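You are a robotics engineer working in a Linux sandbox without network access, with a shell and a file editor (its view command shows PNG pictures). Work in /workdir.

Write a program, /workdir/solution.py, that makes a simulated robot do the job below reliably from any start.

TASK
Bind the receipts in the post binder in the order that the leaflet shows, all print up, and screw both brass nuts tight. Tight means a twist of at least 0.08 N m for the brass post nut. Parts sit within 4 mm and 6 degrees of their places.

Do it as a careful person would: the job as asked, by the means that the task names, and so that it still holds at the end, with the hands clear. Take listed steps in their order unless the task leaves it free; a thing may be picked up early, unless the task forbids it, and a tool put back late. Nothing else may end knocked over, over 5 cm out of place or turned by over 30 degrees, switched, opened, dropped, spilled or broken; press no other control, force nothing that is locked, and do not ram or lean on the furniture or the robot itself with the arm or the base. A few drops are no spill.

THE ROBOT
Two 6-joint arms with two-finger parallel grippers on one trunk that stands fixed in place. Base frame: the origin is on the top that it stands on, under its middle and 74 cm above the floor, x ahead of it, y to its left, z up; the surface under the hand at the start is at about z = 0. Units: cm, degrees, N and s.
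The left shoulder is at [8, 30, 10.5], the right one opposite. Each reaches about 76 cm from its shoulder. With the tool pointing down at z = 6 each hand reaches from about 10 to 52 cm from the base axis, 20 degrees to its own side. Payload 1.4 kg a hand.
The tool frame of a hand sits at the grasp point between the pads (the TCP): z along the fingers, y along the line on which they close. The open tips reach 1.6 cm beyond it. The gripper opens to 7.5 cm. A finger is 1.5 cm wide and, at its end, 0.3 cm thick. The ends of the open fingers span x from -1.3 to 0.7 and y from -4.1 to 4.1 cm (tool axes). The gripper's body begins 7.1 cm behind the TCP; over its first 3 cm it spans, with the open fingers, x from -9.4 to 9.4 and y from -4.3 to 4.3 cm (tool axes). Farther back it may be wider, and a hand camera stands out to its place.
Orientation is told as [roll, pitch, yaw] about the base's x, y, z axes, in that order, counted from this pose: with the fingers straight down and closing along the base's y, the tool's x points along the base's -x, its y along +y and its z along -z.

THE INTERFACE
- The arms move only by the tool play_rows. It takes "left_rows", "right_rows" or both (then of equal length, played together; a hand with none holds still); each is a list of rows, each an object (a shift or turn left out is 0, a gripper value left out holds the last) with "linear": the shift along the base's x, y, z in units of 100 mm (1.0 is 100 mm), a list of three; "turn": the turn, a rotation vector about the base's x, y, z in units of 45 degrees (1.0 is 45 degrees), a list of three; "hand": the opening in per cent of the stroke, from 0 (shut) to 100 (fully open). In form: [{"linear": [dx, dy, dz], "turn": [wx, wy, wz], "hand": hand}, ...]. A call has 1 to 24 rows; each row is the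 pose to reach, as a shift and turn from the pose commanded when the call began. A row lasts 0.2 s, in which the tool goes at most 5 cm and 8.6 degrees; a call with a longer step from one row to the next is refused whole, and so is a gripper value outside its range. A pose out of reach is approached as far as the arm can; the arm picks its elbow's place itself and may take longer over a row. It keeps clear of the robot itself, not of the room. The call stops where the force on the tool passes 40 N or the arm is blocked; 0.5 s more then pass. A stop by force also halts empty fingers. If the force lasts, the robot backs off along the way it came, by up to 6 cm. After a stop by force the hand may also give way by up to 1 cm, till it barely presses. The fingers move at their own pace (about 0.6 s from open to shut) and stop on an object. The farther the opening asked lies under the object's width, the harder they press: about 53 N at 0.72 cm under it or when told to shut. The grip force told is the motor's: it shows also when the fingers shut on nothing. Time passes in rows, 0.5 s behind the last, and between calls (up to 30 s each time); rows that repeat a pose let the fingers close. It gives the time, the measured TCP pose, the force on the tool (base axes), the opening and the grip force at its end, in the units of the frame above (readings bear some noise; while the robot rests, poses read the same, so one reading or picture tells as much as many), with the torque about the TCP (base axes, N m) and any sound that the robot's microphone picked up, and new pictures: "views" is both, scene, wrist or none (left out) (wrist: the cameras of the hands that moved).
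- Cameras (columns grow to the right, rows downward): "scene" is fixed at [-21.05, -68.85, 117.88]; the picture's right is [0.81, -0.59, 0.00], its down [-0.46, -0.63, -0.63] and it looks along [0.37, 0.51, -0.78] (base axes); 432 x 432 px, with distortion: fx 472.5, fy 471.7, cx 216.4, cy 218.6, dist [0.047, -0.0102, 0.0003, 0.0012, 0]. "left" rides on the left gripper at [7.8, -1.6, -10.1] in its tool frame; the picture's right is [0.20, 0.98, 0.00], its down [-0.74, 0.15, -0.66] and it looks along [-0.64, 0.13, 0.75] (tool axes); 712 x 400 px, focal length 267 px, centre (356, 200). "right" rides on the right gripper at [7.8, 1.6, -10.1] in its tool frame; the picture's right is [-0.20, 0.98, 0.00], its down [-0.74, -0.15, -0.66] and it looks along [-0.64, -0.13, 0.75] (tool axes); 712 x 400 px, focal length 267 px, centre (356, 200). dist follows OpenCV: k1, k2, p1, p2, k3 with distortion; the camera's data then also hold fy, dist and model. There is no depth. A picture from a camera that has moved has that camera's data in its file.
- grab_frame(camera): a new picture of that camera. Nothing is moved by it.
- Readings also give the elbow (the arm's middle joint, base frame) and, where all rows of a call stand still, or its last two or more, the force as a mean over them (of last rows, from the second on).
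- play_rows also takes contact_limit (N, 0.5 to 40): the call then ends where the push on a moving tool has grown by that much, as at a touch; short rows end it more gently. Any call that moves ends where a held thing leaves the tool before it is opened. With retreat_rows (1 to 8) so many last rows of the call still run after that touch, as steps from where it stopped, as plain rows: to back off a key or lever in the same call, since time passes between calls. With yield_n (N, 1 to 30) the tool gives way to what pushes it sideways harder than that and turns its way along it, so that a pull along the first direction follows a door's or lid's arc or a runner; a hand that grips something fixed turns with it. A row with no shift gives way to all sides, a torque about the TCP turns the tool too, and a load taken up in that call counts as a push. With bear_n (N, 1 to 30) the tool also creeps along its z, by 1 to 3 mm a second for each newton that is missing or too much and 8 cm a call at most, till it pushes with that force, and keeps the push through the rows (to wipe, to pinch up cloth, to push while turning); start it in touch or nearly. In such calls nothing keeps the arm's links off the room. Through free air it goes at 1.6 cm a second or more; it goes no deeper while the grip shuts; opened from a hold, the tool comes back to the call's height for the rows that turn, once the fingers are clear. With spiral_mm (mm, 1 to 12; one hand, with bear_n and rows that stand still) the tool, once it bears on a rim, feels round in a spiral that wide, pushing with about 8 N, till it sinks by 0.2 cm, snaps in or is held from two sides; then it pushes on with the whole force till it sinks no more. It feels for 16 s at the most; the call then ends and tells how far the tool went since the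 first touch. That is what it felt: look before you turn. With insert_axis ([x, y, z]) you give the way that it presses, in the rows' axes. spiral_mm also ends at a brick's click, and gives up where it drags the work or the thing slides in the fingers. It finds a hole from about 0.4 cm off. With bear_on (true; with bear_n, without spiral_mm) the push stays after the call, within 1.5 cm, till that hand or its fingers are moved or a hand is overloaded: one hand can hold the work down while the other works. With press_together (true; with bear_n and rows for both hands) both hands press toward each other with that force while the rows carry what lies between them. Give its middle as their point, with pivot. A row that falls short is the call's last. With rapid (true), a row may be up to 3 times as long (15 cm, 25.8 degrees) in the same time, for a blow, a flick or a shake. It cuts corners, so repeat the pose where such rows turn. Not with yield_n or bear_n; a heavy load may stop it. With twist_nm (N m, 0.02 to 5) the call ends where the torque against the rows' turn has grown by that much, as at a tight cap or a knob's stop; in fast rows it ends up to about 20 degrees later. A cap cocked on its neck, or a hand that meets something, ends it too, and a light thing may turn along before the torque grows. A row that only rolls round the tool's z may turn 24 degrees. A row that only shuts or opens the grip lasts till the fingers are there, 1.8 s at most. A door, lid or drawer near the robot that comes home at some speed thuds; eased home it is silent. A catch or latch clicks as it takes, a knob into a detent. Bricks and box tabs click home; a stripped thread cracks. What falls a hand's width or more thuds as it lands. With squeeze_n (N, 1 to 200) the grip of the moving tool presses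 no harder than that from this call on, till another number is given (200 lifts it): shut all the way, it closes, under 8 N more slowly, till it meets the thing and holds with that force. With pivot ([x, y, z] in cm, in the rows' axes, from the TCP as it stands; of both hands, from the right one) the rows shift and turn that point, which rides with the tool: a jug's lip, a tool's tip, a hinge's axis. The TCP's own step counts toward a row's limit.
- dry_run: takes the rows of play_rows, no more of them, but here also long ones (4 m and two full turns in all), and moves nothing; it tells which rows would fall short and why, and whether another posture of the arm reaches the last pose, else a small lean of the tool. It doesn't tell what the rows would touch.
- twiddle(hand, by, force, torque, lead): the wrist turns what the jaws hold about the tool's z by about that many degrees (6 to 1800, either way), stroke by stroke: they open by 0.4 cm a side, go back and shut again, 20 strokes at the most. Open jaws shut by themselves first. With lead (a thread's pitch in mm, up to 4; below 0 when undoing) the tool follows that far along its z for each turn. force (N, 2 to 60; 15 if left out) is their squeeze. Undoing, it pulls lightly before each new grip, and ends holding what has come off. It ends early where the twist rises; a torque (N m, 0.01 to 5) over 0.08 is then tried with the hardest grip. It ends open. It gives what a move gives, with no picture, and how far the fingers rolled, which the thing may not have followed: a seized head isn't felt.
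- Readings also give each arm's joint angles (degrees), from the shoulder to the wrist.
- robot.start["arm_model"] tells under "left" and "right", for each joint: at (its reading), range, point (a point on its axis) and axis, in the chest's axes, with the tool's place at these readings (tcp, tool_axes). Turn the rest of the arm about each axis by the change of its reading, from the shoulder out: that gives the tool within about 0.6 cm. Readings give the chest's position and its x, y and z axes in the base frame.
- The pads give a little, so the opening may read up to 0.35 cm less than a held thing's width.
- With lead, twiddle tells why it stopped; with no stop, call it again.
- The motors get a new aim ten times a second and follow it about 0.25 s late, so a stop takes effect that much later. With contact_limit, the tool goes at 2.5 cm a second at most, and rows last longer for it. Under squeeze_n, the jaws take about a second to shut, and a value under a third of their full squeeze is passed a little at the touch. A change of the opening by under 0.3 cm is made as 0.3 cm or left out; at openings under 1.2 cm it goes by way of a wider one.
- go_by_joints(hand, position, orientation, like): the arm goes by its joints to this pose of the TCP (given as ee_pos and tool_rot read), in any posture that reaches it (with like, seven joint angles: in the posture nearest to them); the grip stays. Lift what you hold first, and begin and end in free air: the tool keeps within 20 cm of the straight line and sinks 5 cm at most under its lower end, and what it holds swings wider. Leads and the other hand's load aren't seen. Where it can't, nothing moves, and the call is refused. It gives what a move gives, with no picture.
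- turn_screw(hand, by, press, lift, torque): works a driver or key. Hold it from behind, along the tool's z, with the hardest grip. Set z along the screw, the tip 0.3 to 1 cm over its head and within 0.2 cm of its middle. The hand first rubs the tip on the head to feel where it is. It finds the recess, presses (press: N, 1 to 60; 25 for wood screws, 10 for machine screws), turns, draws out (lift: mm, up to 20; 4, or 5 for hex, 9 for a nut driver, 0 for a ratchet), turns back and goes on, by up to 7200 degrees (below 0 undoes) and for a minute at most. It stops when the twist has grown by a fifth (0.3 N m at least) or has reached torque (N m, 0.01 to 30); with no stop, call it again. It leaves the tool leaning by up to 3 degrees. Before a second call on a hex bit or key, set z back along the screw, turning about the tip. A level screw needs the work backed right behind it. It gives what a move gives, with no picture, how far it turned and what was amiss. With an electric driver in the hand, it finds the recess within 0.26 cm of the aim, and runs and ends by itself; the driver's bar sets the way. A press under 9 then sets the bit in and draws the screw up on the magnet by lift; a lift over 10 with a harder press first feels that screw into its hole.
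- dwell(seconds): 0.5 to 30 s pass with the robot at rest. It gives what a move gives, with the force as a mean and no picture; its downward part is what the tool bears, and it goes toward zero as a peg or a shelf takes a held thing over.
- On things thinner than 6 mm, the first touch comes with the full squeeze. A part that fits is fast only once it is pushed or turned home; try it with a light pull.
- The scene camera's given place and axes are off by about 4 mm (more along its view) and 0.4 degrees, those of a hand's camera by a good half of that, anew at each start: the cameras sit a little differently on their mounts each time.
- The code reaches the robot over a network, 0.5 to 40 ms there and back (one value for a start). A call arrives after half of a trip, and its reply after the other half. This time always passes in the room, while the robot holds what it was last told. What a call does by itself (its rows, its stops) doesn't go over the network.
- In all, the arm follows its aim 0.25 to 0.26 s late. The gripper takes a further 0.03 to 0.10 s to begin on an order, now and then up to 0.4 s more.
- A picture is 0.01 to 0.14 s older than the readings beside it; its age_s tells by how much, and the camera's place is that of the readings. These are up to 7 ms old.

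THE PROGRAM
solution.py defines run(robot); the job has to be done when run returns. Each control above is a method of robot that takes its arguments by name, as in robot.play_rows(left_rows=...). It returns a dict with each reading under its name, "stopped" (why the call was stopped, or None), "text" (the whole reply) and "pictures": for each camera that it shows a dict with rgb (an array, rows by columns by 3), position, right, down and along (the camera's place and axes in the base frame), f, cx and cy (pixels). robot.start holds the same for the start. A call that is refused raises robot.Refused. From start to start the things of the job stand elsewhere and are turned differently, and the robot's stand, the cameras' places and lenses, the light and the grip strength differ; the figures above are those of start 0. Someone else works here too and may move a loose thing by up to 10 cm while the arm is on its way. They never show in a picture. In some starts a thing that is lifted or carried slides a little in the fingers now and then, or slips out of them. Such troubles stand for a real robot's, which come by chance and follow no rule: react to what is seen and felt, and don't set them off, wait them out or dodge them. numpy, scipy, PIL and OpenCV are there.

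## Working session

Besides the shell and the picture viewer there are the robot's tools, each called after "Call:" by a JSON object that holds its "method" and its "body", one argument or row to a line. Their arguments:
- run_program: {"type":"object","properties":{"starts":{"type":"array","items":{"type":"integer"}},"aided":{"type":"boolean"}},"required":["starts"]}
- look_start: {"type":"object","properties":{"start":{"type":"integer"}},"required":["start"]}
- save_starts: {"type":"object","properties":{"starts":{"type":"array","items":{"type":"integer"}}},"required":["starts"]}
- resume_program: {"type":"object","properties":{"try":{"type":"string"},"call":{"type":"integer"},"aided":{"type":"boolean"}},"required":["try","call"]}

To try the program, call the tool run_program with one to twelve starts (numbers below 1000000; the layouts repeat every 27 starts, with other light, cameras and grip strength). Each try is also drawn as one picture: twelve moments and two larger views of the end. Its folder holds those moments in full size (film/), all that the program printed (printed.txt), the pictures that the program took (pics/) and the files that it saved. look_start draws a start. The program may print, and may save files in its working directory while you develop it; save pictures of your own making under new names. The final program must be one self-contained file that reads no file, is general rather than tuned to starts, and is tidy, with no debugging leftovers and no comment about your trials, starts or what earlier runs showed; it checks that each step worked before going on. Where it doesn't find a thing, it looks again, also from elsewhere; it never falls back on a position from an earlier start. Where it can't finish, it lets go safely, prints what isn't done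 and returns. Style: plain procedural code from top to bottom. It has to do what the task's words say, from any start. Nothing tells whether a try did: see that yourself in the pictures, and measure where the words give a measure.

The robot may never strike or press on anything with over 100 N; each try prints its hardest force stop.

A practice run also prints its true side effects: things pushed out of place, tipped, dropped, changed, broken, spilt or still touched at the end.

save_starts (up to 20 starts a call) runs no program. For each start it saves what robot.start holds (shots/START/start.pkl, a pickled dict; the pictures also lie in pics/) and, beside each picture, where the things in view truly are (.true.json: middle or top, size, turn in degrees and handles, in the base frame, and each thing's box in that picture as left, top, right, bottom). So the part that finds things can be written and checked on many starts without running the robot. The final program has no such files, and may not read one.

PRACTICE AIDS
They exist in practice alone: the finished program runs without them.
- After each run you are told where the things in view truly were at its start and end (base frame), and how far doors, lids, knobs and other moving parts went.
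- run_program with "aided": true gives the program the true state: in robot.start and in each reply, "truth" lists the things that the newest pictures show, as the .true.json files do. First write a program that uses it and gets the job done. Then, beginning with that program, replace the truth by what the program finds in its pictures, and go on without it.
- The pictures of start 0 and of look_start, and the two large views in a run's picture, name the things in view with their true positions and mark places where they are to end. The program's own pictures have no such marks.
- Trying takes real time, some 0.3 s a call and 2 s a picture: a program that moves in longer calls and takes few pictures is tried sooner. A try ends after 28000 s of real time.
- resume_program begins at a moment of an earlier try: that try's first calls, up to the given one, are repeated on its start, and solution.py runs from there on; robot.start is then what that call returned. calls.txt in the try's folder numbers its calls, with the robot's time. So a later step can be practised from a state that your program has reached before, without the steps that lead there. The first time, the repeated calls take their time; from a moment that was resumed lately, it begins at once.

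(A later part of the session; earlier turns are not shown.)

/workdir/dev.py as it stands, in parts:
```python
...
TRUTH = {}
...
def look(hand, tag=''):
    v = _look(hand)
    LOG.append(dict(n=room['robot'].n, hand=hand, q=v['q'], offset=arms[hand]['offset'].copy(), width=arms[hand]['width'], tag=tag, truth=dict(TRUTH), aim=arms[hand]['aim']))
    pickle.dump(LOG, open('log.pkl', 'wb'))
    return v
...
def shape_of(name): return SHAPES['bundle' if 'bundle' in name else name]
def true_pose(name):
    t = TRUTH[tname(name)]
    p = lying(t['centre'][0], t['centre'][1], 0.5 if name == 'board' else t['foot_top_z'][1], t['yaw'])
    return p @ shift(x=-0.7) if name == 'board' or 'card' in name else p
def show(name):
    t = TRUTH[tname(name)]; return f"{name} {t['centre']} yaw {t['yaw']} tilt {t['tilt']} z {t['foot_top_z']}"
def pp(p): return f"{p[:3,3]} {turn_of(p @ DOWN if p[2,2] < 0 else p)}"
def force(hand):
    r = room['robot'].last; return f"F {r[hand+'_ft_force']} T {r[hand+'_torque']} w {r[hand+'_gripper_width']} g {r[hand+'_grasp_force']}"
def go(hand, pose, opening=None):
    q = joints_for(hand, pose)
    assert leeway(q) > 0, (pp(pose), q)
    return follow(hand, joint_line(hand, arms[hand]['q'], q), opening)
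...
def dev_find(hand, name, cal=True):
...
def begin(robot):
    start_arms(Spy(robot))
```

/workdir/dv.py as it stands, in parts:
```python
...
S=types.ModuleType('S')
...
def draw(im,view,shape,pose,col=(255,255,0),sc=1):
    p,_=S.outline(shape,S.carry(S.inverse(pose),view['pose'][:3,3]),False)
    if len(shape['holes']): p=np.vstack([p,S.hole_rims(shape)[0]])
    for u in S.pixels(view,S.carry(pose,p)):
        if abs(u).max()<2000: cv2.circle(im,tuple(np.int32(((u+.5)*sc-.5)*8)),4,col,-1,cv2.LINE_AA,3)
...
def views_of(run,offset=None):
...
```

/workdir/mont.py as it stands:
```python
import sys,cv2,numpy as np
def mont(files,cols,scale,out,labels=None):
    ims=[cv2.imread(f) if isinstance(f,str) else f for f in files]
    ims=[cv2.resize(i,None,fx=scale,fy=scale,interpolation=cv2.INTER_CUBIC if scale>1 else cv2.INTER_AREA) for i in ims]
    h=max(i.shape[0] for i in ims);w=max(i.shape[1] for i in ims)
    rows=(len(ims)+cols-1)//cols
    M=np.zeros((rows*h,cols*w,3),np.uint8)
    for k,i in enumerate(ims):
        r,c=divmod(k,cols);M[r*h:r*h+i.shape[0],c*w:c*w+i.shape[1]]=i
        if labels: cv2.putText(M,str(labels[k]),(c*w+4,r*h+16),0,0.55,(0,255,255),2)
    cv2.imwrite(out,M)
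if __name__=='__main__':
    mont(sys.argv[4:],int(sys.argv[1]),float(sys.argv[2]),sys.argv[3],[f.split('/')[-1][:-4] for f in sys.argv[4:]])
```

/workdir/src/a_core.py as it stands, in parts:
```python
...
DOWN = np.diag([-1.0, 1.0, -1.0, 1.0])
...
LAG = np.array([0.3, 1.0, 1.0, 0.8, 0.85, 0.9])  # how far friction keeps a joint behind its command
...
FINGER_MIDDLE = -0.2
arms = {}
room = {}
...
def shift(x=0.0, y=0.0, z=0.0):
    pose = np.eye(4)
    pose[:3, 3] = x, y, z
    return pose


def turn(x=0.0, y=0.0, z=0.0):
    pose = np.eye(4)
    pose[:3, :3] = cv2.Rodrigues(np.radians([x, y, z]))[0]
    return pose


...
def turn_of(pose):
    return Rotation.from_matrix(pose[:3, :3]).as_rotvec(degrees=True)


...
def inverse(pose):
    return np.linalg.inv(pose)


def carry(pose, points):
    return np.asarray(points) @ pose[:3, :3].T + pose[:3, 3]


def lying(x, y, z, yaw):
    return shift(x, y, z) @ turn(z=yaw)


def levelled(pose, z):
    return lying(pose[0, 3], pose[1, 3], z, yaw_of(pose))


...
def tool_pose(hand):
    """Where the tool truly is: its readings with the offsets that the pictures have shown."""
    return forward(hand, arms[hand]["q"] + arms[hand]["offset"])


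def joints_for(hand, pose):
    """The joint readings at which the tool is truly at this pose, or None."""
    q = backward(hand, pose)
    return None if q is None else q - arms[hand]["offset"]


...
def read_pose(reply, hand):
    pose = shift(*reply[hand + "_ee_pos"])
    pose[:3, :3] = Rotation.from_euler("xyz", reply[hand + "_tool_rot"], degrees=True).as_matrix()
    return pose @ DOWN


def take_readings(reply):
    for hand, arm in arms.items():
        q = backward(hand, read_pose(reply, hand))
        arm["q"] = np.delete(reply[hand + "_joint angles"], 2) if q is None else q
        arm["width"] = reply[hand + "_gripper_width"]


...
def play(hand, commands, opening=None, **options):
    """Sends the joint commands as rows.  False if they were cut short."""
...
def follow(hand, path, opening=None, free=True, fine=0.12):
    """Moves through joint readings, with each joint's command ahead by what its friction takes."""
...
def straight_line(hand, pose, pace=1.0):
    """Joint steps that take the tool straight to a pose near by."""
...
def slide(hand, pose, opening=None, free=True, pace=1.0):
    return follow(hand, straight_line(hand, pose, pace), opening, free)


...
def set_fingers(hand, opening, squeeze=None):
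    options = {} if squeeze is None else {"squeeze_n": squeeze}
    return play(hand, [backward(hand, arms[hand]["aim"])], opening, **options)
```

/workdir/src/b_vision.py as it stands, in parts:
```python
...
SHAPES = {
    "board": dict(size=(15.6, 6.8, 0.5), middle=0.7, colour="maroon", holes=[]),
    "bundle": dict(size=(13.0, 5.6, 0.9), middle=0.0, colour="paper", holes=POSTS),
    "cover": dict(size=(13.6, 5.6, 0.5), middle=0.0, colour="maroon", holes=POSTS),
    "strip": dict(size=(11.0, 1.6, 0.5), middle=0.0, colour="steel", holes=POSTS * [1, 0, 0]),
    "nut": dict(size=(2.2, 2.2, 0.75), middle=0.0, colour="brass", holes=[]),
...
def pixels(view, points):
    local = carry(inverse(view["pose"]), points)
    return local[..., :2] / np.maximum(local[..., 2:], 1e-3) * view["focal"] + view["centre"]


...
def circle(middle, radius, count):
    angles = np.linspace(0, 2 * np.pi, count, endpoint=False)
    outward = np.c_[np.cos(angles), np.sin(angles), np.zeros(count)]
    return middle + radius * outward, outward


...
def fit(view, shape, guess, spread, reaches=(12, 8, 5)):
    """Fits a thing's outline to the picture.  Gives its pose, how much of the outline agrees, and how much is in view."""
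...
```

```bash
cd /workdir && cat > t3.py <<'E'
from dv import *
off=np.array([-1,1.9,-.5,1.5,-1.2,.8])
V=list(views_of('009_start0',off));ims=[]
sh=S.SHAPES['board']
for v,(x0,y0,x1,y1) in zip(V[:4],[(460,100,660,280),(260,0,460,220),(260,0,460,220),(0,0,200,200)]):
    f=S.fit(v,sh,S.lying(32.5,3.1,.5,-90),[1,1,1,4,4,5]);print(f['pose'][:3,3],S.turn_of(f['pose']),f['agree'])
    sc=4;im=cv2.resize(v['raw'][...,::-1],None,fx=sc,fy=sc,interpolation=cv2.INTER_CUBIC);draw(im,v,sh,f['pose'],sc=sc)
    for z in (-0,7.8):
      for u in S.pixels(v,S.carry(f['pose'],S.POSTS+[0,0,z])): cv2.circle(im,tuple(np.int32(((u+.5)*sc-.5))),3,(0,255,0),-1)
    ims.append(im[y0*sc:y1*sc,x0*sc:x1*sc])
mont(ims,2,1,'v/a.png')
E
python3 t3.py
```

```text
[32.39  3.21  0.02] [  0.22   0.39 -90.01] 0.922077922077922
[32.46  3.23  0.43] [  1.73   2.99 -89.65] 0.8571428571428571
[32.36  3.32  0.29] [  2.96   3.34 -89.93] 0.8425925925925926
[32.77  4.6   0.27] [  0.77   1.22 -89.94] 0.9583333333333334
```

View /workdir/v/a.png

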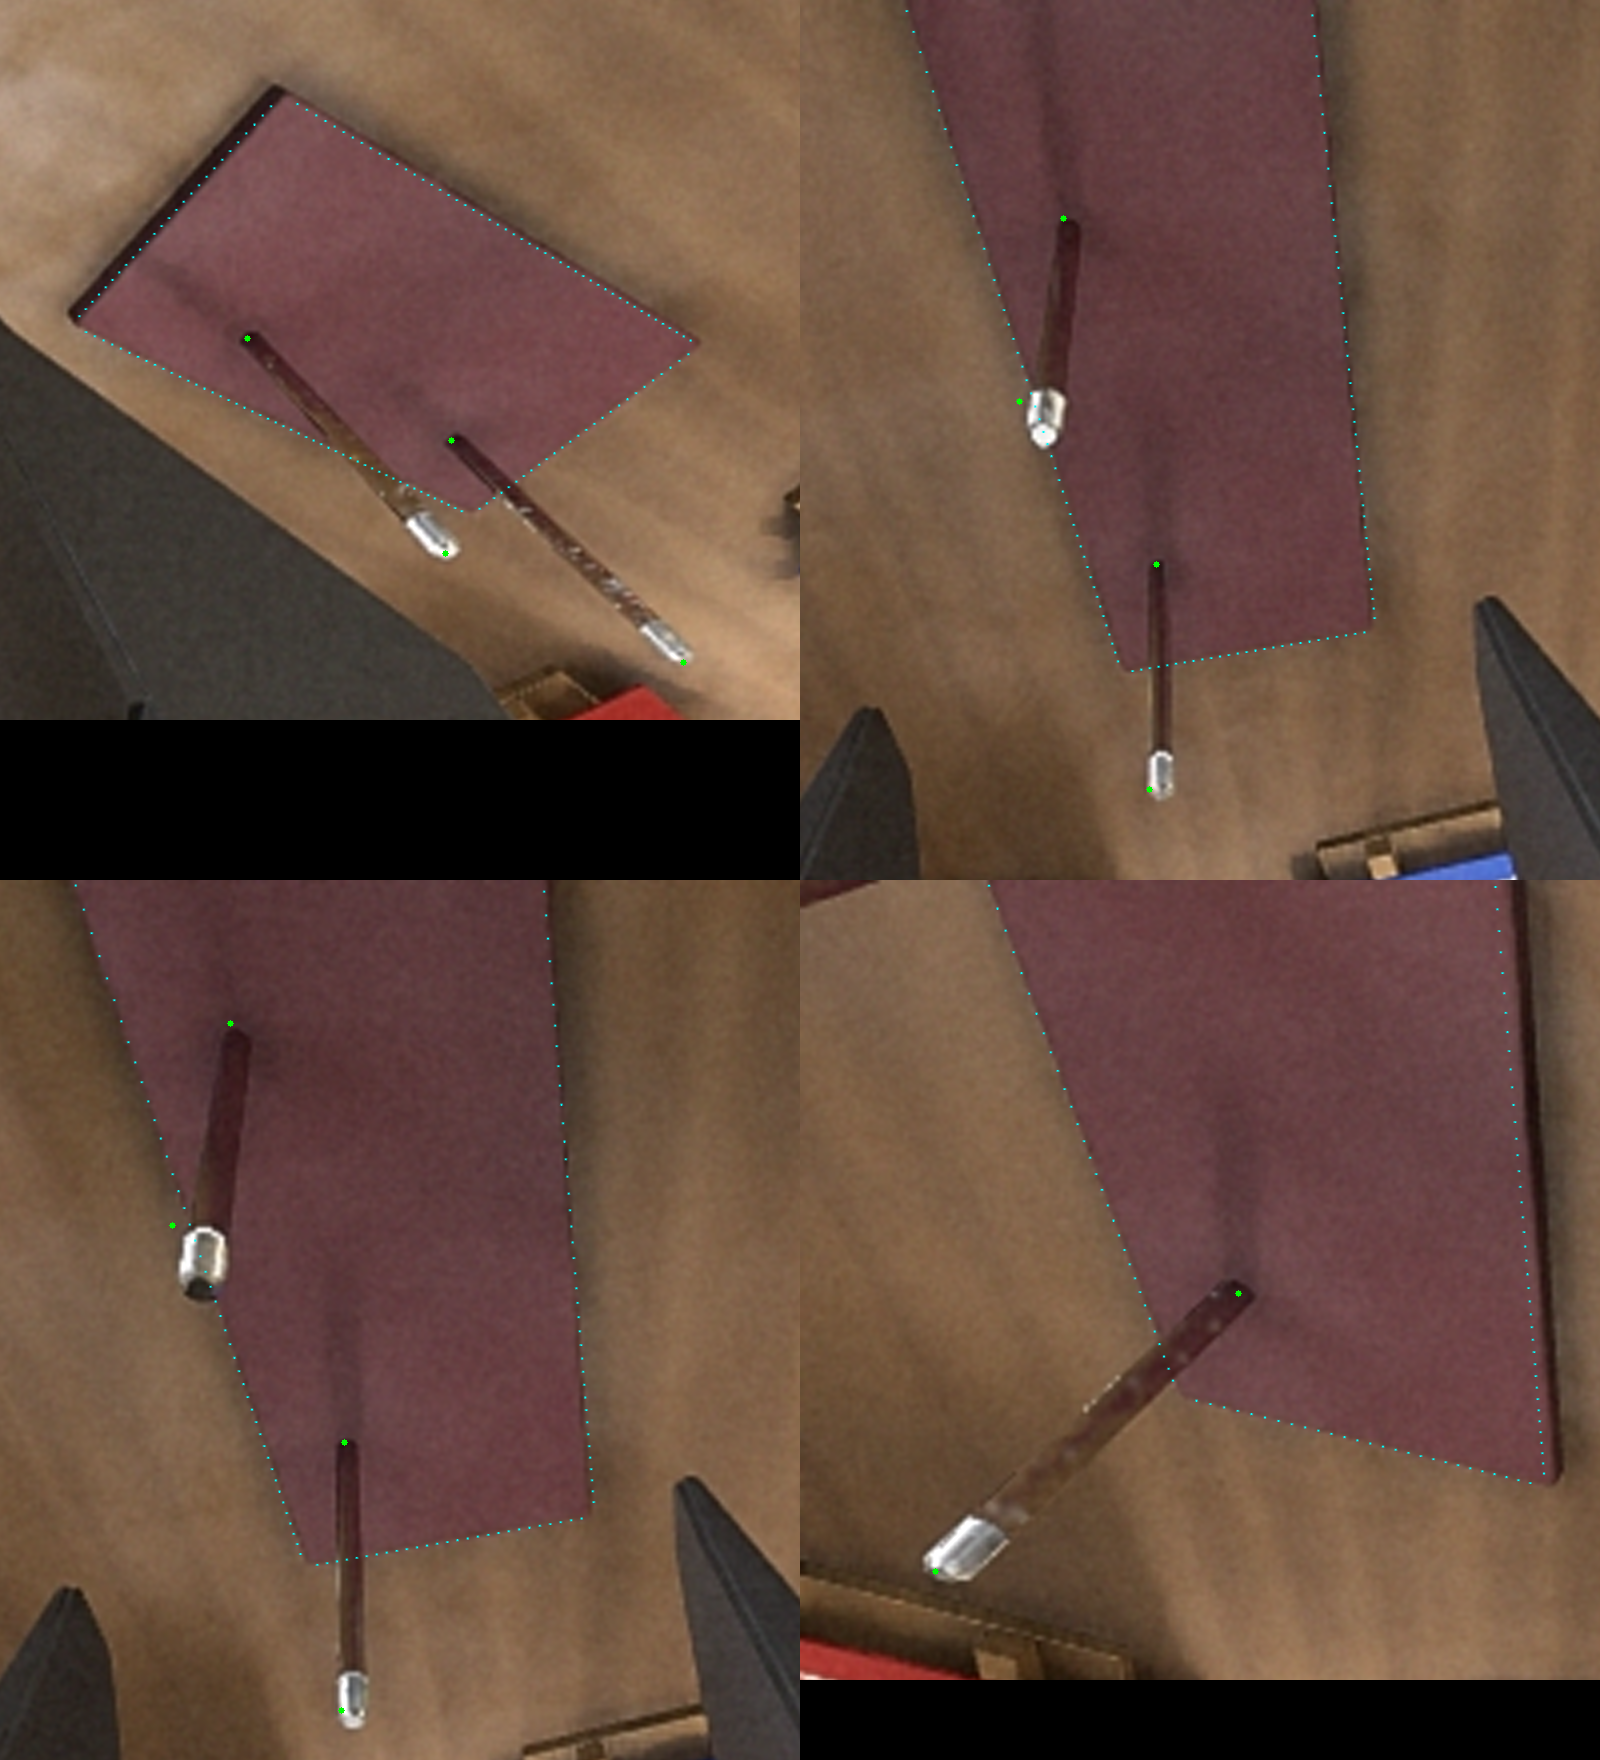

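```bash
cd /workdir && cat >> dev.py <<'E'
def hold(part, flip, dz, lean=0):
    return part @ turn(z=180 * flip) @ shift(x=FINGER_MIDDLE * 1.0, z=dz) @ turn(y=-lean) @ DOWN
def approach(hand, pose, d=None, size=2.0, within=0.08, tries=5):
    a = arms[hand]; t = joints_for(hand, pose)
    if d is None:
        d = np.sign(joints_for(hand, shift(z=-1) @ pose) - t); d[[0, 4, 5]] = 1
    fix = np.zeros(6)
    for k in range(tries):
        back = t - d * (size + LAG); end = t + d * LAG + fix
        play(hand, [back, back, back] + [back + (end - back) * p for p in (.3, .55, .75, .9, 1)] + [end, end])
        e = (tool_pose(hand) - pose)[:3, 3]
        print('   approach', e, t - a['q'])
        if np.linalg.norm(e[:2]) < within: break
        fix += (t - a['q']) * 0.5
    return d
def pick(h, name, flip, lean, dz, squeeze, opening=7.5):
    go(h, hold(true_pose(name), flip, 11, lean), opening); top = true_pose(name)[2, 3]
    part = levelled(dev_find(h, name), top)
    slide(h, hold(part, flip, 4, lean)); part = levelled(dev_find(h, name), top)
    slide(h, hold(part, flip, dz, lean)); print('down', pp(tool_pose(h)), pp(hold(part, flip, dz, lean)), force(h))
    set_fingers(h, 0, squeeze); print('shut', force(h))
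    slide(h, hold(part, flip, 11, lean), pace=1.5); print('up', force(h))
    v = look(h, 'held'); print(show(name))
    f = fit(v, shape_of(name), tool_pose(h) @ inverse(hold(np.eye(4), flip, dz, lean)), [1, 1, 1, 4, 4, 5]); inhand = inverse(tool_pose(h)) @ f['pose']
    print('inhand', pp(inhand), f['agree'], f['seen'], pp(f['pose']))
    return inhand
E
cat > e3.py <<'E'
def run(robot):
    begin(robot); h = 'left'
    TRUTH.setdefault('binder back board', dict(centre=[32.5, 2.4, 4], yaw=-90, tilt=0, foot_top_z=[0, 8.3]))
    go('right', lying(25, -45, 14, -30) @ DOWN)
    go(h, lying(40, 25, 13, -10) @ DOWN); dev_find(h, 'orange card')
    name = 'green card'
    inhand = pick(h, name, 0, 5, 1.0, 200)
    spot = lambda z: lying(38, 14, z, -60) @ inverse(inhand)
    go(h, spot(10)); slide(h, spot(2)); slide(h, spot(0.5), free=False); print(force(h), pp(tool_pose(h))); look(h); print(show(name))
    set_fingers(h, 7.5); slide(h, spot(10)); look(h); print(show(name))
    inhand = pick(h, name, 0, 5, 1.0, 20)
    above = lambda z, dx=0, dy=0: lying(32.5 + dx, 3.1 + dy, z, -90) @ inverse(inhand)
    go(h, above(10.5)); approach(h, above(9.2)); look(h); print(show(name), pp(true_pose(name)), pp(tool_pose(h) @ inhand))
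    e = (true_pose(name) - tool_pose(h) @ inhand)[:2, 3]
    approach(h, above(9.2, *(np.array([0.3, 0.1]) - e))); look(h); print(show(name))
    r = room['robot'].play_rows(left_rows=[{}] * 3, bear_n=3, spiral_mm=6, insert_axis=[0, 0, -1]); take_readings(r); arms[h]['aim'] = read_pose(r, h)
    look(h); print(show(name), force(h), r['time_s'], show('board'))
E
./mk e3.py
```

```text
(no output)
```

Call:
{"method": "run_program", "body": {
  "starts": [0],
  "aided": true
}}

```text
start 0: the program ran to its end; ended at 65 s after 36 calls; force stops 0; side effects: rb card green is still touched; picture: runs/011_start0/film.png
truly, at the start (base frame, cm): green tab card middle [24.2, 39.5, 1.4], turned 9.0 degrees; green banded receipt bundle middle [39.1, -38.7, 0.5], turned 35.0 degrees; orange tab card middle [47.6, 31.4, 1.4], turned -11.0 degrees; orange banded receipt bundle middle [22.5, -25.1, 0.5], turned 23.0 degrees; blue tab card middle [26.8, 22.5, 1.4], turned 9.0 degrees; blue banded receipt bundle middle [61.9, -27.4, 0.5], turned 103.0 degrees; red tab card middle [46.0, 23.0, 1.4], turned -11.0 degrees; red banded receipt bundle middle [17.6, 0.3, 0.5], turned -56.0 degrees; yellow tab card middle [25.5, 31.0, 1.4], turned 9.0 degrees; yellow banded receipt bundle middle [41.6, -14.4, 0.5], turned 10.0 degrees; binder front cover middle [48.5, 40.0, 1.6], turned -11.0 degrees; steel clamp strip middle [49.0, -3.0, 1.6], turned -117.0 degrees; brass post nut middle [45.6, -24.4, 0.7], turned -151.0 degrees; brass post nut middle [37.8, -26.4, 0.7], turned -145.0 degrees; card rest middle [46.9, 31.6, 0.7], turned -101.0 degrees; card rest middle [24.8, 30.9, 0.7], turned -81.0 degrees
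truly, at the end (base frame, cm): green tab card middle [32.7, 2.6, 8.3], turned -90.0 degrees; green banded receipt bundle middle [39.1, -38.7, 0.5], turned 35.0 degrees; orange tab card middle [47.6, 31.4, 1.4], turned -11.0 degrees; orange banded receipt bundle middle [22.5, -25.1, 0.5], turned 23.0 degrees; blue tab card middle [26.8, 22.5, 1.4], turned 9.0 degrees; blue banded receipt bundle middle [61.9, -27.4, 0.5], turned 103.0 degrees; red tab card middle [46.1, 23.0, 1.4], turned -11.0 degrees; red banded receipt bundle middle [17.6, 0.3, 0.5], turned -56.0 degrees; yellow tab card middle [25.5, 31.0, 1.4], turned 9.0 degrees; yellow banded receipt bundle middle [41.6, -14.4, 0.5], turned 10.0 degrees; binder front cover middle [48.5, 40.0, 1.6], turned -11.0 degrees; steel clamp strip middle [49.0, -3.0, 1.6], turned -117.0 degrees; brass post nut middle [45.6, -24.4, 0.7], turned -151.0 degrees; brass post nut middle [37.8, -26.4, 0.7], turned -145.0 degrees; binder back board middle [32.5, 2.4, 4.1], turned -90.0 degrees; black gear middle [25.5, -58.0, 1.0], turned -90.0 degrees
9] [ 0.05 -0.07  8.86] agree 0.97 seen 0.99 | green card [24.2, 39.5, 1.4] yaw 9.0 tilt 0 z [1.3, 1.5]
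down [22.9  39.35  2.35] [-0.13 -3.97  8.66] [23.28 39.64  2.5 ] [ 0.39 -4.99  8.85] F [1.6, -1.4, 3.1] T [-0.05, 0.08, 0.09] w 7.49 g 0.0
shut F [0.6, -1.2, 4.4] T [0.03, 0.03, 0.05] w 5.5 g 53.6
up F [-0.6, -0.6, -3.7] T [0.08, -0.08, -0.08] w 5.5 g 52.4
green card [24.5, 40.0, 11.5] yaw 9.0 tilt 1 z [11.2, 11.8]
inhand [-0.16  0.05  0.79] [ 1.88  5.25 -0.41] 0.8648648648648649 0.7350993377483444 [23.78 39.98 11.7 ] [-1.63 -1.13  9.73]
F [0.4, -1.1, 7.8] T [0.01, 0.24, 0.12] w 5.5 g 53.5 [37.51 14.3   1.59] [ -1.1   -5.05 -60.34]
green card [38.8, 14.2, 0.9] yaw -61.0 tilt 2 z [0.7, 1.1]
green card [38.9, 14.3, 0.1] yaw -61.0 tilt 0 z [0.0, 0.2]
calib err [ 0.17 -1.19 -0.24 -0.39 -0.29  0.29] offset [ 1.19  0.27 -0.48  1.33  2.29 -0.99] agree 1.00
found green card [38.2  14.54  0.14] [ -0.06  -0.72 -60.71] agree 1.00 seen 0.83 | green card [38.9, 14.3, 0.1] yaw -61.0 tilt 0 z [0.0, 0.2]
calib err [ 0.5  -0.62 -0.04  0.06 -0.81  0.25] offset [ 0.76  0.39 -0.62  1.54  2.31 -1.43] agree 0.97
found green card [38.37 14.47  0.16] [ -0.32  -0.59 -60.76] agree 0.97 seen 1.00 | green card [38.9, 14.3, 0.1] yaw -61.0 tilt 0 z [0.0, 0.2]
down [38.07 15.03  1.69] [ -2.35  -3.59 -60.63] [38.27 14.64  1.2 ] [ -2.65  -4.52 -60.72] F [2.3, 0.2, 7.0] T [0.09, -0.01, -0.09] w 7.49 g 0.1
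shut F [4.3, -1.4, 8.2] T [0.12, 0.13, -0.02] w 5.54 g 15.7
up F [1.1, -0.3, -3.9] T [0.04, -0.1, -0.03] w 5.5 g 16.1
green card [39.3, 13.5, 9.0] yaw -61.0 tilt 1 z [8.8, 9.2]
inhand [-0.34  0.02  1.53] [0.54 3.85 0.18] 0.9051724137931034 0.7682119205298014 [38.6  13.84  9.28] [ -1.34  -0.6  -61.37]
   approach [ 0.01  0.1  -0.48] [ 0.09 -0.67 -0.16  0.01 -0.03  0.04]
   approach [-0.04 -0.07 -0.27] [-0.17 -0.4  -0.06  0.15 -0.16 -0.26]
   approach [ 0.01  0.08 -0.19] [ 0.05 -0.13 -0.26  0.13 -0.08  0.05]
green card [33.1, 2.9, 8.8] yaw -90.0 tilt 0 z [8.6, 8.9] [33.1  3.6  8.9] [  0.   0. -90.] [32.51  3.18  9.01] [  0.11   0.28 -90.  ]
   approach [ 0.06  0.06 -0.49] [ 0.01 -0.72 -0.14  0.11 -0.25  0.05]
   approach [-0.02  0.02 -0.28] [ 0.02 -0.29 -0.23  0.17  0.06 -0.07]
green card [32.8, 2.5, 8.7] yaw -90.0 tilt 0 z [8.5, 8.8]
   [35] play_rows None ['the left tool went since the first touch: [0.0, 0.03, -0.25]']
green card [32.7, 2.6, 8.3] yaw -90.0 tilt 5 z [7.9, 8.6] F [-3.5, -2.2, 4.7] T [0.07, -0.21, 0.11] w 5.5 g 16.1 65.0 board [32.5, 2.4, 4.1] yaw -90.0 tilt 0 z [0.0, 8.3]
```

```bash
cd /workdir && cat runs/011_start0/printed.txt; cat > pics.py <<'E'
import sys,glob,os
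from mont import mont
run=glob.glob(f'/workdir/runs/{sys.argv[1]}*')[0]
f=[x for x in sorted(glob.glob(run+'/pics/*.png'),key=lambda x:int(os.path.basename(x).split('_')[0])) if not os.path.basename(x).startswith('000')]
a,b=(int(sys.argv[2]),int(sys.argv[3])) if len(sys.argv)>3 else (0,10**6)
f=[x for x in f if a<=int(os.path.basename(x).split('_')[0])<=b][-12:]
mont(f,3 if len(f)>4 else 2,float(sys.argv[4]) if len(sys.argv)>4 else .7,'/workdir/v/a.png',[os.path.basename(x)[:-4] for x in f])
E
python3 pics.py 011
```

```text
calib err [ 0.18 -0.23 -0.43 -1.58 -1.94  2.45] offset [ 1.16  0.54 -0.89  1.42  2.21 -1.39] agree 1.00
found orange card [46.97 31.55  1.4 ] [  0.49  -0.85 -11.14] agree 1.00 seen 0.74 | orange card [47.6, 31.4, 1.4] yaw -11.0 tilt 0 z [1.3, 1.5]
calib err [ 0.44  0.66  0.27  0.17 -0.72 -0.6 ] offset [ 1.38  0.37 -0.23  1.5   1.89 -0.89] agree 1.00
found green card [23.56 39.68  1.55] [-0.33 -0.29  8.65] agree 1.00 seen 0.91 | green card [24.2, 39.5, 1.4] yaw 9.0 tilt 0 z [1.3, 1.5]
calib err [ 0.04  0.46  0.02  0.06 -0.2  -0.26] offset [ 1.79  0.35 -0.15  1.55  1.95 -0.37] agree 0.97
found green card [23.48 39.68  1.49] [ 0.05 -0.07  8.86] agree 0.97 seen 0.99 | green card [24.2, 39.5, 1.4] yaw 9.0 tilt 0 z [1.3, 1.5]
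down [22.9  39.35  2.35] [-0.13 -3.97  8.66] [23.28 39.64  2.5 ] [ 0.39 -4.99  8.85] F [1.6, -1.4, 3.1] T [-0.05, 0.08, 0.09] w 7.49 g 0.0
shut F [0.6, -1.2, 4.4] T [0.03, 0.03, 0.05] w 5.5 g 53.6
up F [-0.6, -0.6, -3.7] T [0.08, -0.08, -0.08] w 5.5 g 52.4
green card [24.5, 40.0, 11.5] yaw 9.0 tilt 1 z [11.2, 11.8]
inhand [-0.16  0.05  0.79] [ 1.88  5.25 -0.41] 0.8648648648648649 0.7350993377483444 [23.78 39.98 11.7 ] [-1.63 -1.13  9.73]
F [0.4, -1.1, 7.8] T [0.01, 0.24, 0.12] w 5.5 g 53.5 [37.51 14.3   1.59] [ -1.1   -5.05 -60.34]
green card [38.8, 14.2, 0.9] yaw -61.0 tilt 2 z [0.7, 1.1]
green card [38.9, 14.3, 0.1] yaw -61.0 tilt 0 z [0.0, 0.2]
calib err [ 0.17 -1.19 -0.24 -0.39 -0.29  0.29] offset [ 1.19  0.27 -0.48  1.33  2.29 -0.99] agree 1.00
found green card [38.2  14.54  0.14] [ -0.06  -0.72 -60.71] agree 1.00 seen 0.83 | green card [38.9, 14.3, 0.1] yaw -61.0 tilt 0 z [0.0, 0.2]
calib err [ 0.5  -0.62 -0.04  0.06 -0.81  0.25] offset [ 0.76  0.39 -0.62  1.54  2.31 -1.43] agree 0.97
found green card [38.37 14.47  0.16] [ -0.32  -0.59 -60.76] agree 0.97 seen 1.00 | green card [38.9, 14.3, 0.1] yaw -61.0 tilt 0 z [0.0, 0.2]
down [38.07 15.03  1.69] [ -2.35  -3.59 -60.63] [38.27 14.64  1.2 ] [ -2.65  -4.52 -60.72] F [2.3, 0.2, 7.0] T [0.09, -0.01, -0.09] w 7.49 g 0.1
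shut F [4.3, -1.4, 8.2] T [0.12, 0.13, -0.02] w 5.54 g 15.7
up F [1.1, -0.3, -3.9] T [0.04, -0.1, -0.03] w 5.5 g 16.1
green card [39.3, 13.5, 9.0] yaw -61.0 tilt 1 z [8.8, 9.2]
inhand [-0.34  0.02  1.53] [0.54 3.85 0.18] 0.9051724137931034 0.7682119205298014 [38.6  13.84  9.28] [ -1.34  -0.6  -61.37]
   approach [ 0.01  0.1  -0.48] [ 0.09 -0.67 -0.16  0.01 -0.03  0.04]
   approach [-0.04 -0.07 -0.27] [-0.17 -0.4  -0.06  0.15 -0.16 -0.26]
   approach [ 0.01  0.08 -0.19] [ 0.05 -0.13 -0.26  0.13 -0.08  0.05]
green card [33.1, 2.9, 8.8] yaw -90.0 tilt 0 z [8.6, 8.9] [33.1  3.6  8.9] [  0.   0. -90.] [32.51  3.18  9.01] [  0.11   0.28 -90.  ]
   approach [ 0.06  0.06 -0.49] [ 0.01 -0.72 -0.14  0.11 -0.25  0.05]
   approach [-0.02  0.02 -0.28] [ 0.02 -0.29 -0.23  0.17  0.06 -0.07]
green card [32.8, 2.5, 8.7] yaw -90.0 tilt 0 z [8.5, 8.8]
   [35] play_rows None ['the left tool went since the first touch: [0.0, 0.03, -0.25]']
green card [32.7, 2.6, 8.3] yaw -90.0 tilt 5 z [7.9, 8.6] F [-3.5, -2.2, 4.7] T [0.07, -0.21, 0.11] w 5.5 g 16.1 65.0 board [32.5, 2.4, 4.1] yaw -90.0 tilt 0 z [0.0, 8.3]
```

View /workdir/v/a.png

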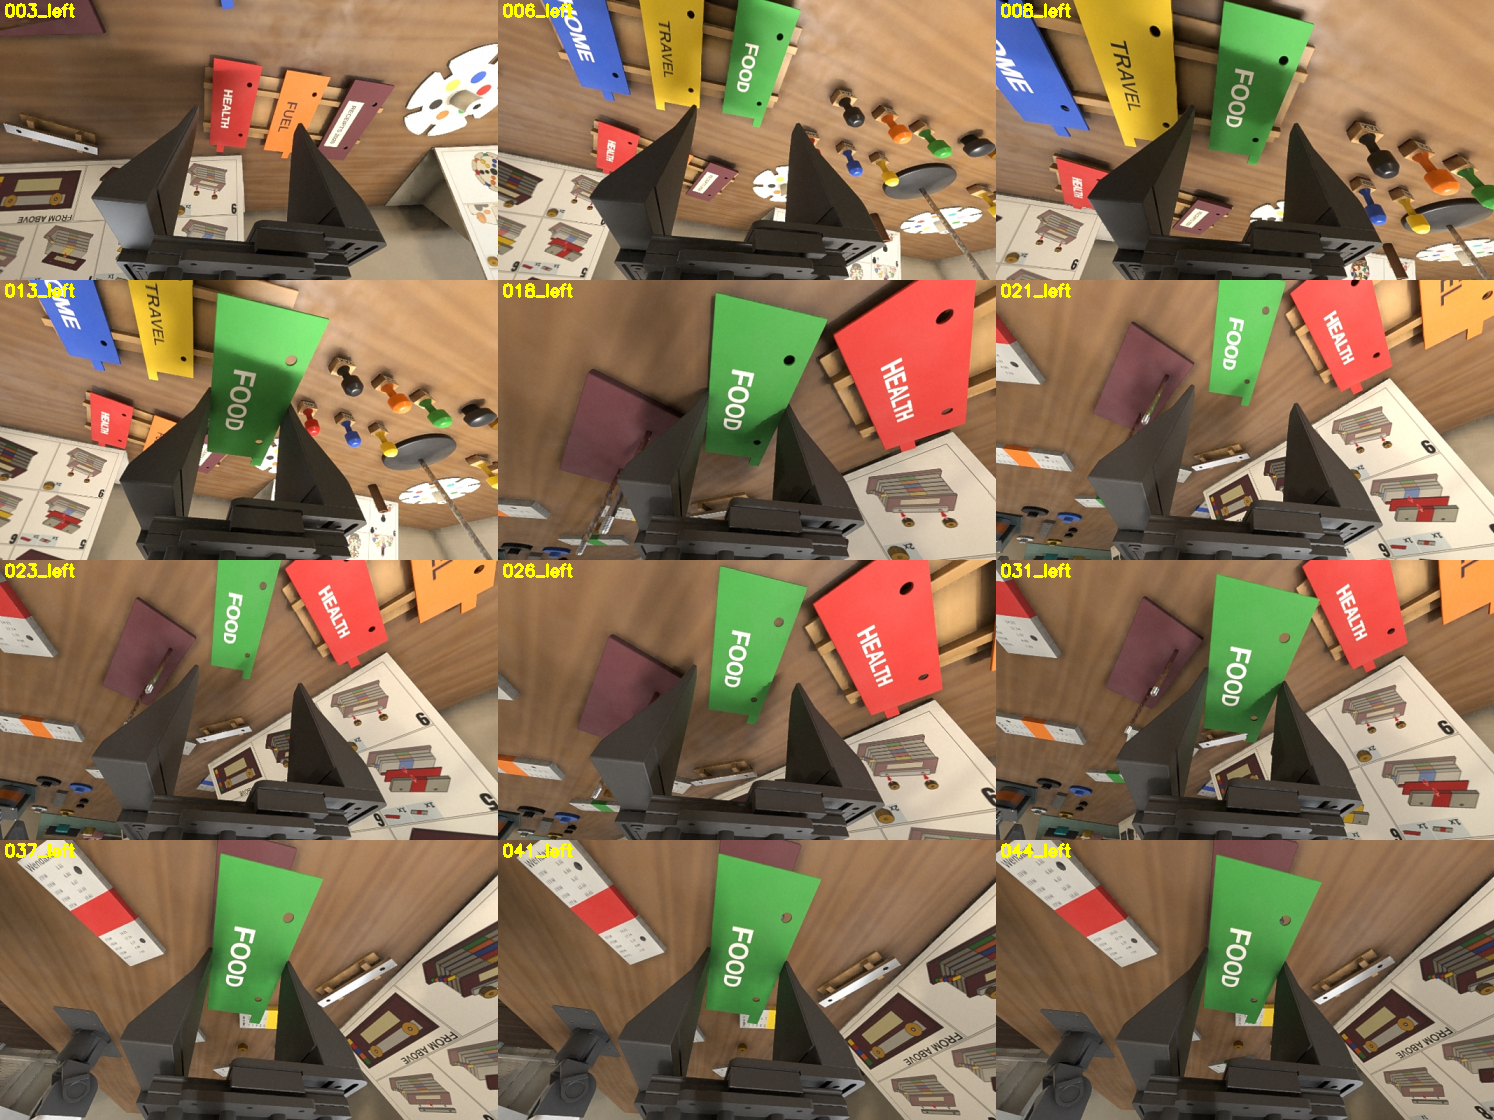

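```bash
cd /workdir && cat > e4.py <<'E'
def run(robot):
    begin(robot); h = 'left'
    TRUTH.setdefault('binder back board', dict(centre=[32.5, 2.4, 4], yaw=-90, tilt=0, foot_top_z=[0, 8.3]))
    go('right', lying(25, -45, 14, -30) @ DOWN)
    go(h, lying(40, 25, 13, -10) @ DOWN); dev_find(h, 'orange card')
    name = 'green card'
    inhand = pick(h, name, 0, 5, 0.7, 200)
    above = lambda z, dx=0, dy=0: lying(32.5 + dx, 3.1 + dy, z, -90) @ inverse(inhand)
    go(h, above(10.5)); e = np.zeros(2)
    for k in range(2):
        approach(h, above(9.8, *-e)); look(h); print(show(name), pp(true_pose(name)), pp(tool_pose(h) @ inhand))
        e = (true_pose(name) - tool_pose(h) @ inhand)[:2, 3]
    for o in [(0, 0), (.15, 0), (-.15, 0), (0, .15), (0, -.15), (.25, 0), (-.25, 0), (0, .25), (0, -.25), (.35, 0), (0, .35)]:
        p = lambda z: above(z, *(np.array(o) - e))
        d = approach(h, p(9.2), within=.06); s = tool_pose(h); zs = []
        for z in (8.6, 8, 7.4):
            follow(h, straight_line(h, p(z), .3), free=False); zs.append((tool_pose(h) - s)[:3, 3])
        look(h); print('OFFSET', o, *zs, show(name), force(h))
        follow(h, straight_line(h, p(10.5), .6), free=False)
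    look(h); print(show(name), show('board'))
    follow(h, straight_line(h, above(9.2, *-e))); approach(h, above(9.2, *-e), within=.06)
    for z in (7.4, 5, 3, 1.2):
        follow(h, straight_line(h, above(z, *-e), .5), free=False); look(h); print(z, pp(tool_pose(h) @ inhand), show(name), force(h))
    follow(h, straight_line(h, above(1.2, *(-e + [2, 0])), .5), free=False); look(h); print('push', show('board'), force(h))
    follow(h, straight_line(h, above(1.2, *-e), .5), free=False)
    set_fingers(h, 7); slide(h, above(12, *-e)); look(h); print(show(name), show('board'))
E
./mk e4.py
```

```text
(no output)
```

Call:
{"method": "run_program", "body": {
  "starts": [0],
  "aided": true
}}

```text
start 0: the program ran to its end; ended at 174 s after 121 calls; force stops 0; side effects: none; picture: runs/012_start0/film.png
truly, at the start (base frame, cm): green tab card middle [24.2, 39.5, 1.4], turned 9.0 degrees; green banded receipt bundle middle [39.1, -38.7, 0.5], turned 35.0 degrees; orange tab card middle [47.6, 31.4, 1.4], turned -11.0 degrees; orange banded receipt bundle middle [22.5, -25.1, 0.5], turned 23.0 degrees; blue tab card middle [26.8, 22.5, 1.4], turned 9.0 degrees; blue banded receipt bundle middle [61.9, -27.4, 0.5], turned 103.0 degrees; red tab card middle [46.0, 23.0, 1.4], turned -11.0 degrees; red banded receipt bundle middle [17.6, 0.3, 0.5], turned -56.0 degrees; yellow tab card middle [25.5, 31.0, 1.4], turned 9.0 degrees; yellow banded receipt bundle middle [41.6, -14.4, 0.5], turned 10.0 degrees; binder front cover middle [48.5, 40.0, 1.6], turned -11.0 degrees; steel clamp strip middle [49.0, -3.0, 1.6], turned -117.0 degrees; brass post nut middle [45.6, -24.4, 0.7], turned -151.0 degrees; brass post nut middle [37.8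, -26.4, 0.7], turned -145.0 degrees; card rest middle [46.9, 31.6, 0.7], turned -101.0 degrees; card rest middle [24.8, 30.9, 0.7], turned -81.0 degrees
truly, at the end (base frame, cm): green tab card middle [29.9, 1.9, 3.5], turned -90.0 degrees; green banded receipt bundle middle [39.1, -38.7, 0.5], turned 35.0 degrees; orange tab card middle [47.6, 31.4, 1.4], turned -11.0 degrees; orange banded receipt bundle middle [22.5, -25.1, 0.5], turned 23.0 degrees; blue tab card middle [26.9, 22.2, 1.4], turned 8.0 degrees; blue banded receipt bundle middle [61.9, -27.4, 0.5], turned 103.0 degrees; red tab card middle [46.0, 23.0, 1.4], turned -11.0 degrees; red banded receipt bundle middle [17.6, 0.3, 0.5], turned -56.0 degrees; yellow tab card middle [25.6, 30.7, 1.4], turned 8.0 degrees; yellow banded receipt bundle middle [41.6, -14.4, 0.5], turned 10.0 degrees; steel clamp strip middle [49.0, -3.0, 1.6], turned -117.0 degrees; brass post nut middle [45.6, -24.4, 0.7], turned -151.0 degrees; brass post nut middle [37.8, -26.4, 0.7], turned -145.0 degrees; binder back board middle [28.7, 2.1, 4.1], turned -90.0 degrees; black gear middle [25.5, -58.0, 1.0], turned -90.0 degrees; blue gear middle [33.5, -58.0, 0.9], turned -90.0 degrees
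-0.77] green card [32.6, 2.6, 8.3] yaw -90.0 tilt 1 z [8.2, 8.5] F [3.5, -6.1, 10.8] T [0.17, -0.05, -0.02] w 5.5 g 52.9
   approach [ 0.02 -0.03 -0.11] [-0.06  0.03 -0.3   0.38 -0.14 -0.08]
OFFSET (0, -0.25) [ 0.14  0.02 -0.32] [ 0.08  0.05 -0.85] [ 0.11  0.12 -0.9 ] green card [32.6, 2.2, 8.3] yaw -90.0 tilt 1 z [8.1, 8.4] F [4.4, -4.0, 10.4] T [-0.27, -0.03, -0.04] w 5.5 g 52.9
   approach [ 0.03  0.14 -0.14] [ 0.2  -0.13 -0.14 -0.05  0.06  0.02]
   approach [0.07 0.04 0.14] [0.12 0.21 0.03 0.   0.02 0.09]
   approach [-0.05  0.05  0.02] [-0.13 -0.12  0.16 -0.31 -0.31 -0.12]
   approach [-0.01 -0.06 -0.08] [-0.03  0.24 -0.49  0.58  0.07 -0.07]
OFFSET (0.35, 0) [ 0.08  0.04 -0.5 ] [ 0.16 -0.07 -0.8 ] [ 0.18 -0.03 -0.85] green card [33.0, 2.3, 8.3] yaw -90.0 tilt 2 z [8.2, 8.5] F [4.8, -5.1, 11.7] T [0.31, 0.03, -0.02] w 5.5 g 53.4
   approach [ 0.05  0.07 -0.06] [ 0.18 -0.06 -0.04 -0.01  0.13  0.17]
   approach [-0.06  0.01 -0.02] [-0.19  0.11 -0.24  0.15 -0.35 -0.3 ]
OFFSET (0, 0.35) [ 0.19  0.05 -0.46] [ 0.1  -0.04 -0.86] [ 0.17  0.03 -0.96] green card [32.6, 2.7, 8.3] yaw -90.0 tilt 1 z [8.2, 8.5] F [1.5, -2.8, 11.0] T [0.09, -0.08, 0.02] w 5.5 g 52.7
green card [32.5, 2.8, 10.4] yaw -90.0 tilt 1 z [10.3, 10.6] board [32.5, 2.4, 4.1] yaw -90.0 tilt 0 z [0.0, 8.3]
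   approach [ 0.09 -0.07  0.01] [ 0.04 -0.16  0.26  0.01  0.01  0.02]
   approach [-0.02  0.1  -0.04] [ 0.13  0.12 -0.27  0.06  0.1  -0.08]
   approach [ 0.1   0.16 -0.23] [ 0.25 -0.26 -0.17  0.02  0.01  0.27]
   approach [-0.1  -0.23  0.11] [-0.27  0.17  0.05  0.2   0.11 -0.22]
   approach [ 0.02  0.04 -0.07] [-0.03  0.22 -0.48  0.43 -0.21 -0.05]
7.4 [31.44  2.17  8.26] [ -0.1   -0.67 -89.94] green card [32.8, 2.3, 8.3] yaw -90.0 tilt 2 z [8.2, 8.5] F [2.3, -4.6, 10.3] T [0.06, 0.0, 0.01] w 5.5 g 53.3
5 [31.49  2.25  8.05] [  1.08  -3.1  -90.07] green card [32.8, 2.3, 8.3] yaw -90.0 tilt 4 z [8.0, 8.6] F [0.0, -1.9, 19.9] T [0.32, -0.17, -0.03] w 5.5 g 52.8
3 [31.52  2.27  7.86] [  1.08  -4.35 -90.03] green card [32.8, 2.3, 8.3] yaw -90.0 tilt 5 z [7.9, 8.6] F [-4.9, -0.7, 25.9] T [0.18, -0.2, 0.03] w 5.5 g 53.0
1.2 [31.44  2.36  7.27] [  1.54  -4.66 -90.18] green card [32.8, 2.3, 8.2] yaw -90.0 tilt 6 z [7.8, 8.6] F [-4.8, -0.1, 33.4] T [0.32, -0.32, 0.06] w 5.5 g 52.8
push board [34.9, 2.1, 3.3] yaw -89.0 tilt 91 z [-0.2, 6.8] F [-0.4, 0.3, 3.4] T [0.19, 0.02, 0.02] w 5.5 g 52.9
green card [29.9, 1.9, 3.5] yaw -90.0 tilt 90 z [0.7, 6.3] board [28.7, 2.1, 4.1] yaw -90.0 tilt 0 z [0.0, 8.3]
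```

```bash
cd /workdir && grep -v approach runs/012_start0/printed.txt | tail -24
```

```text
shut F [1.0, -1.7, 6.8] T [-0.02, 0.24, 0.06] w 5.5 g 53.4
up F [-0.7, -1.2, -3.9] T [0.14, -0.05, -0.1] w 5.5 g 52.4
green card [25.1, 40.0, 11.5] yaw 8.0 tilt 3 z [11.1, 11.9]
inhand [-0.65  0.02  0.76] [0.54 3.92 0.23] 0.8545454545454545 0.7284768211920529 [24.43 39.95 11.67] [ 0.01 -2.57  8.75]
green card [33.9, 3.2, 9.1] yaw -90.0 tilt 1 z [8.9, 9.3] [33.9  3.9  9.3] [  0.   0. -90.] [32.55  3.1   9.24] [ -0.18   0.82 -89.95]
green card [32.5, 2.4, 9.1] yaw -90.0 tilt 1 z [8.8, 9.3] [32.5  3.1  9.3] [  0.   0. -90.] [31.19  2.37  9.19] [  0.2    1.05 -89.95]
OFFSET (0, 0) [ 0.2  -0.01 -0.36] [ 0.18 -0.08 -0.62] [ 0.23 -0.06 -0.75] green card [32.8, 2.5, 8.3] yaw -90.0 tilt 2 z [8.1, 8.5] F [2.8, -2.7, 10.5] T [-0.07, -0.01, -0.11] w 5.5 g 53.1
OFFSET (0.15, 0) [ 0.13  0.08 -0.53] [ 0.12 -0.1  -0.81] [ 0.21 -0.   -0.85] green card [32.8, 2.4, 8.3] yaw -90.0 tilt 2 z [8.1, 8.5] F [4.7, -6.3, 9.1] T [0.16, 0.02, 0.0] w 5.5 g 53.0
OFFSET (-0.15, 0) [ 0.06  0.01 -0.55] [ 0.14  0.07 -1.3 ] [ 0.11 -0.02 -1.87] green card [32.4, 2.4, 7.5] yaw -90.0 tilt 1 z [7.3, 7.6] F [1.3, 0.6, 3.5] T [0.07, 0.09, 0.0] w 5.5 g 52.8
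OFFSET (0, 0.15) [ 0.05  0.14 -0.73] [ 0.13  0.08 -1.09] [ 0.13  0.06 -1.13] green card [32.6, 2.4, 8.3] yaw -90.0 tilt 2 z [8.1, 8.5] F [5.0, -7.1, 9.8] T [0.34, -0.01, -0.02] w 5.5 g 52.9
OFFSET (0, -0.15) [ 0.27 -0.01 -0.22] [ 0.14 -0.15 -0.78] [ 0.28  0.   -0.88] green card [32.7, 2.1, 8.3] yaw -90.0 tilt 1 z [8.1, 8.5] F [2.5, -4.0, 10.1] T [-0.04, -0.06, 0.05] w 5.5 g 53.2
OFFSET (0.25, 0) [ 0.2  -0.02 -0.65] [ 0.2  -0.07 -1.01] [ 0.26 -0.02 -1.06] green card [32.9, 2.4, 8.3] yaw -90.0 tilt 1 z [8.2, 8.5] F [2.4, -4.5, 11.3] T [0.1, 0.02, 0.04] w 5.5 g 52.6
OFFSET (-0.25, 0) [ 0.13 -0.   -0.65] [ 0.16 -0.12 -1.01] [ 0.21 -0.08 -1.67] green card [32.5, 2.4, 7.6] yaw -90.0 tilt 1 z [7.4, 7.8] F [0.3, 0.4, 2.2] T [0.1, 0.01, 0.05] w 5.5 g 53.1
OFFSET (0, 0.25) [ 0.13  0.08 -0.38] [ 0.1  -0.03 -0.68] [ 0.18  0.06 -0.77] green card [32.6, 2.6, 8.3] yaw -90.0 tilt 1 z [8.2, 8.5] F [3.5, -6.1, 10.8] T [0.17, -0.05, -0.02] w 5.5 g 52.9
OFFSET (0, -0.25) [ 0.14  0.02 -0.32] [ 0.08  0.05 -0.85] [ 0.11  0.12 -0.9 ] green card [32.6, 2.2, 8.3] yaw -90.0 tilt 1 z [8.1, 8.4] F [4.4, -4.0, 10.4] T [-0.27, -0.03, -0.04] w 5.5 g 52.9
OFFSET (0.35, 0) [ 0.08  0.04 -0.5 ] [ 0.16 -0.07 -0.8 ] [ 0.18 -0.03 -0.85] green card [33.0, 2.3, 8.3] yaw -90.0 tilt 2 z [8.2, 8.5] F [4.8, -5.1, 11.7] T [0.31, 0.03, -0.02] w 5.5 g 53.4
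OFFSET (0, 0.35) [ 0.19  0.05 -0.46] [ 0.1  -0.04 -0.86] [ 0.17  0.03 -0.96] green card [32.6, 2.7, 8.3] yaw -90.0 tilt 1 z [8.2, 8.5] F [1.5, -2.8, 11.0] T [0.09, -0.08, 0.02] w 5.5 g 52.7
green card [32.5, 2.8, 10.4] yaw -90.0 tilt 1 z [10.3, 10.6] board [32.5, 2.4, 4.1] yaw -90.0 tilt 0 z [0.0, 8.3]
7.4 [31.44  2.17  8.26] [ -0.1   -0.67 -89.94] green card [32.8, 2.3, 8.3] yaw -90.0 tilt 2 z [8.2, 8.5] F [2.3, -4.6, 10.3] T [0.06, 0.0, 0.01] w 5.5 g 53.3
5 [31.49  2.25  8.05] [  1.08  -3.1  -90.07] green card [32.8, 2.3, 8.3] yaw -90.0 tilt 4 z [8.0, 8.6] F [0.0, -1.9, 19.9] T [0.32, -0.17, -0.03] w 5.5 g 52.8
3 [31.52  2.27  7.86] [  1.08  -4.35 -90.03] green card [32.8, 2.3, 8.3] yaw -90.0 tilt 5 z [7.9, 8.6] F [-4.9, -0.7, 25.9] T [0.18, -0.2, 0.03] w 5.5 g 53.0
1.2 [31.44  2.36  7.27] [  1.54  -4.66 -90.18] green card [32.8, 2.3, 8.2] yaw -90.0 tilt 6 z [7.8, 8.6] F [-4.8, -0.1, 33.4] T [0.32, -0.32, 0.06] w 5.5 g 52.8
push board [34.9, 2.1, 3.3] yaw -89.0 tilt 91 z [-0.2, 6.8] F [-0.4, 0.3, 3.4] T [0.19, 0.02, 0.02] w 5.5 g 52.9
green card [29.9, 1.9, 3.5] yaw -90.0 tilt 90 z [0.7, 6.3] board [28.7, 2.1, 4.1] yaw -90.0 tilt 0 z [0.0, 8.3]
```

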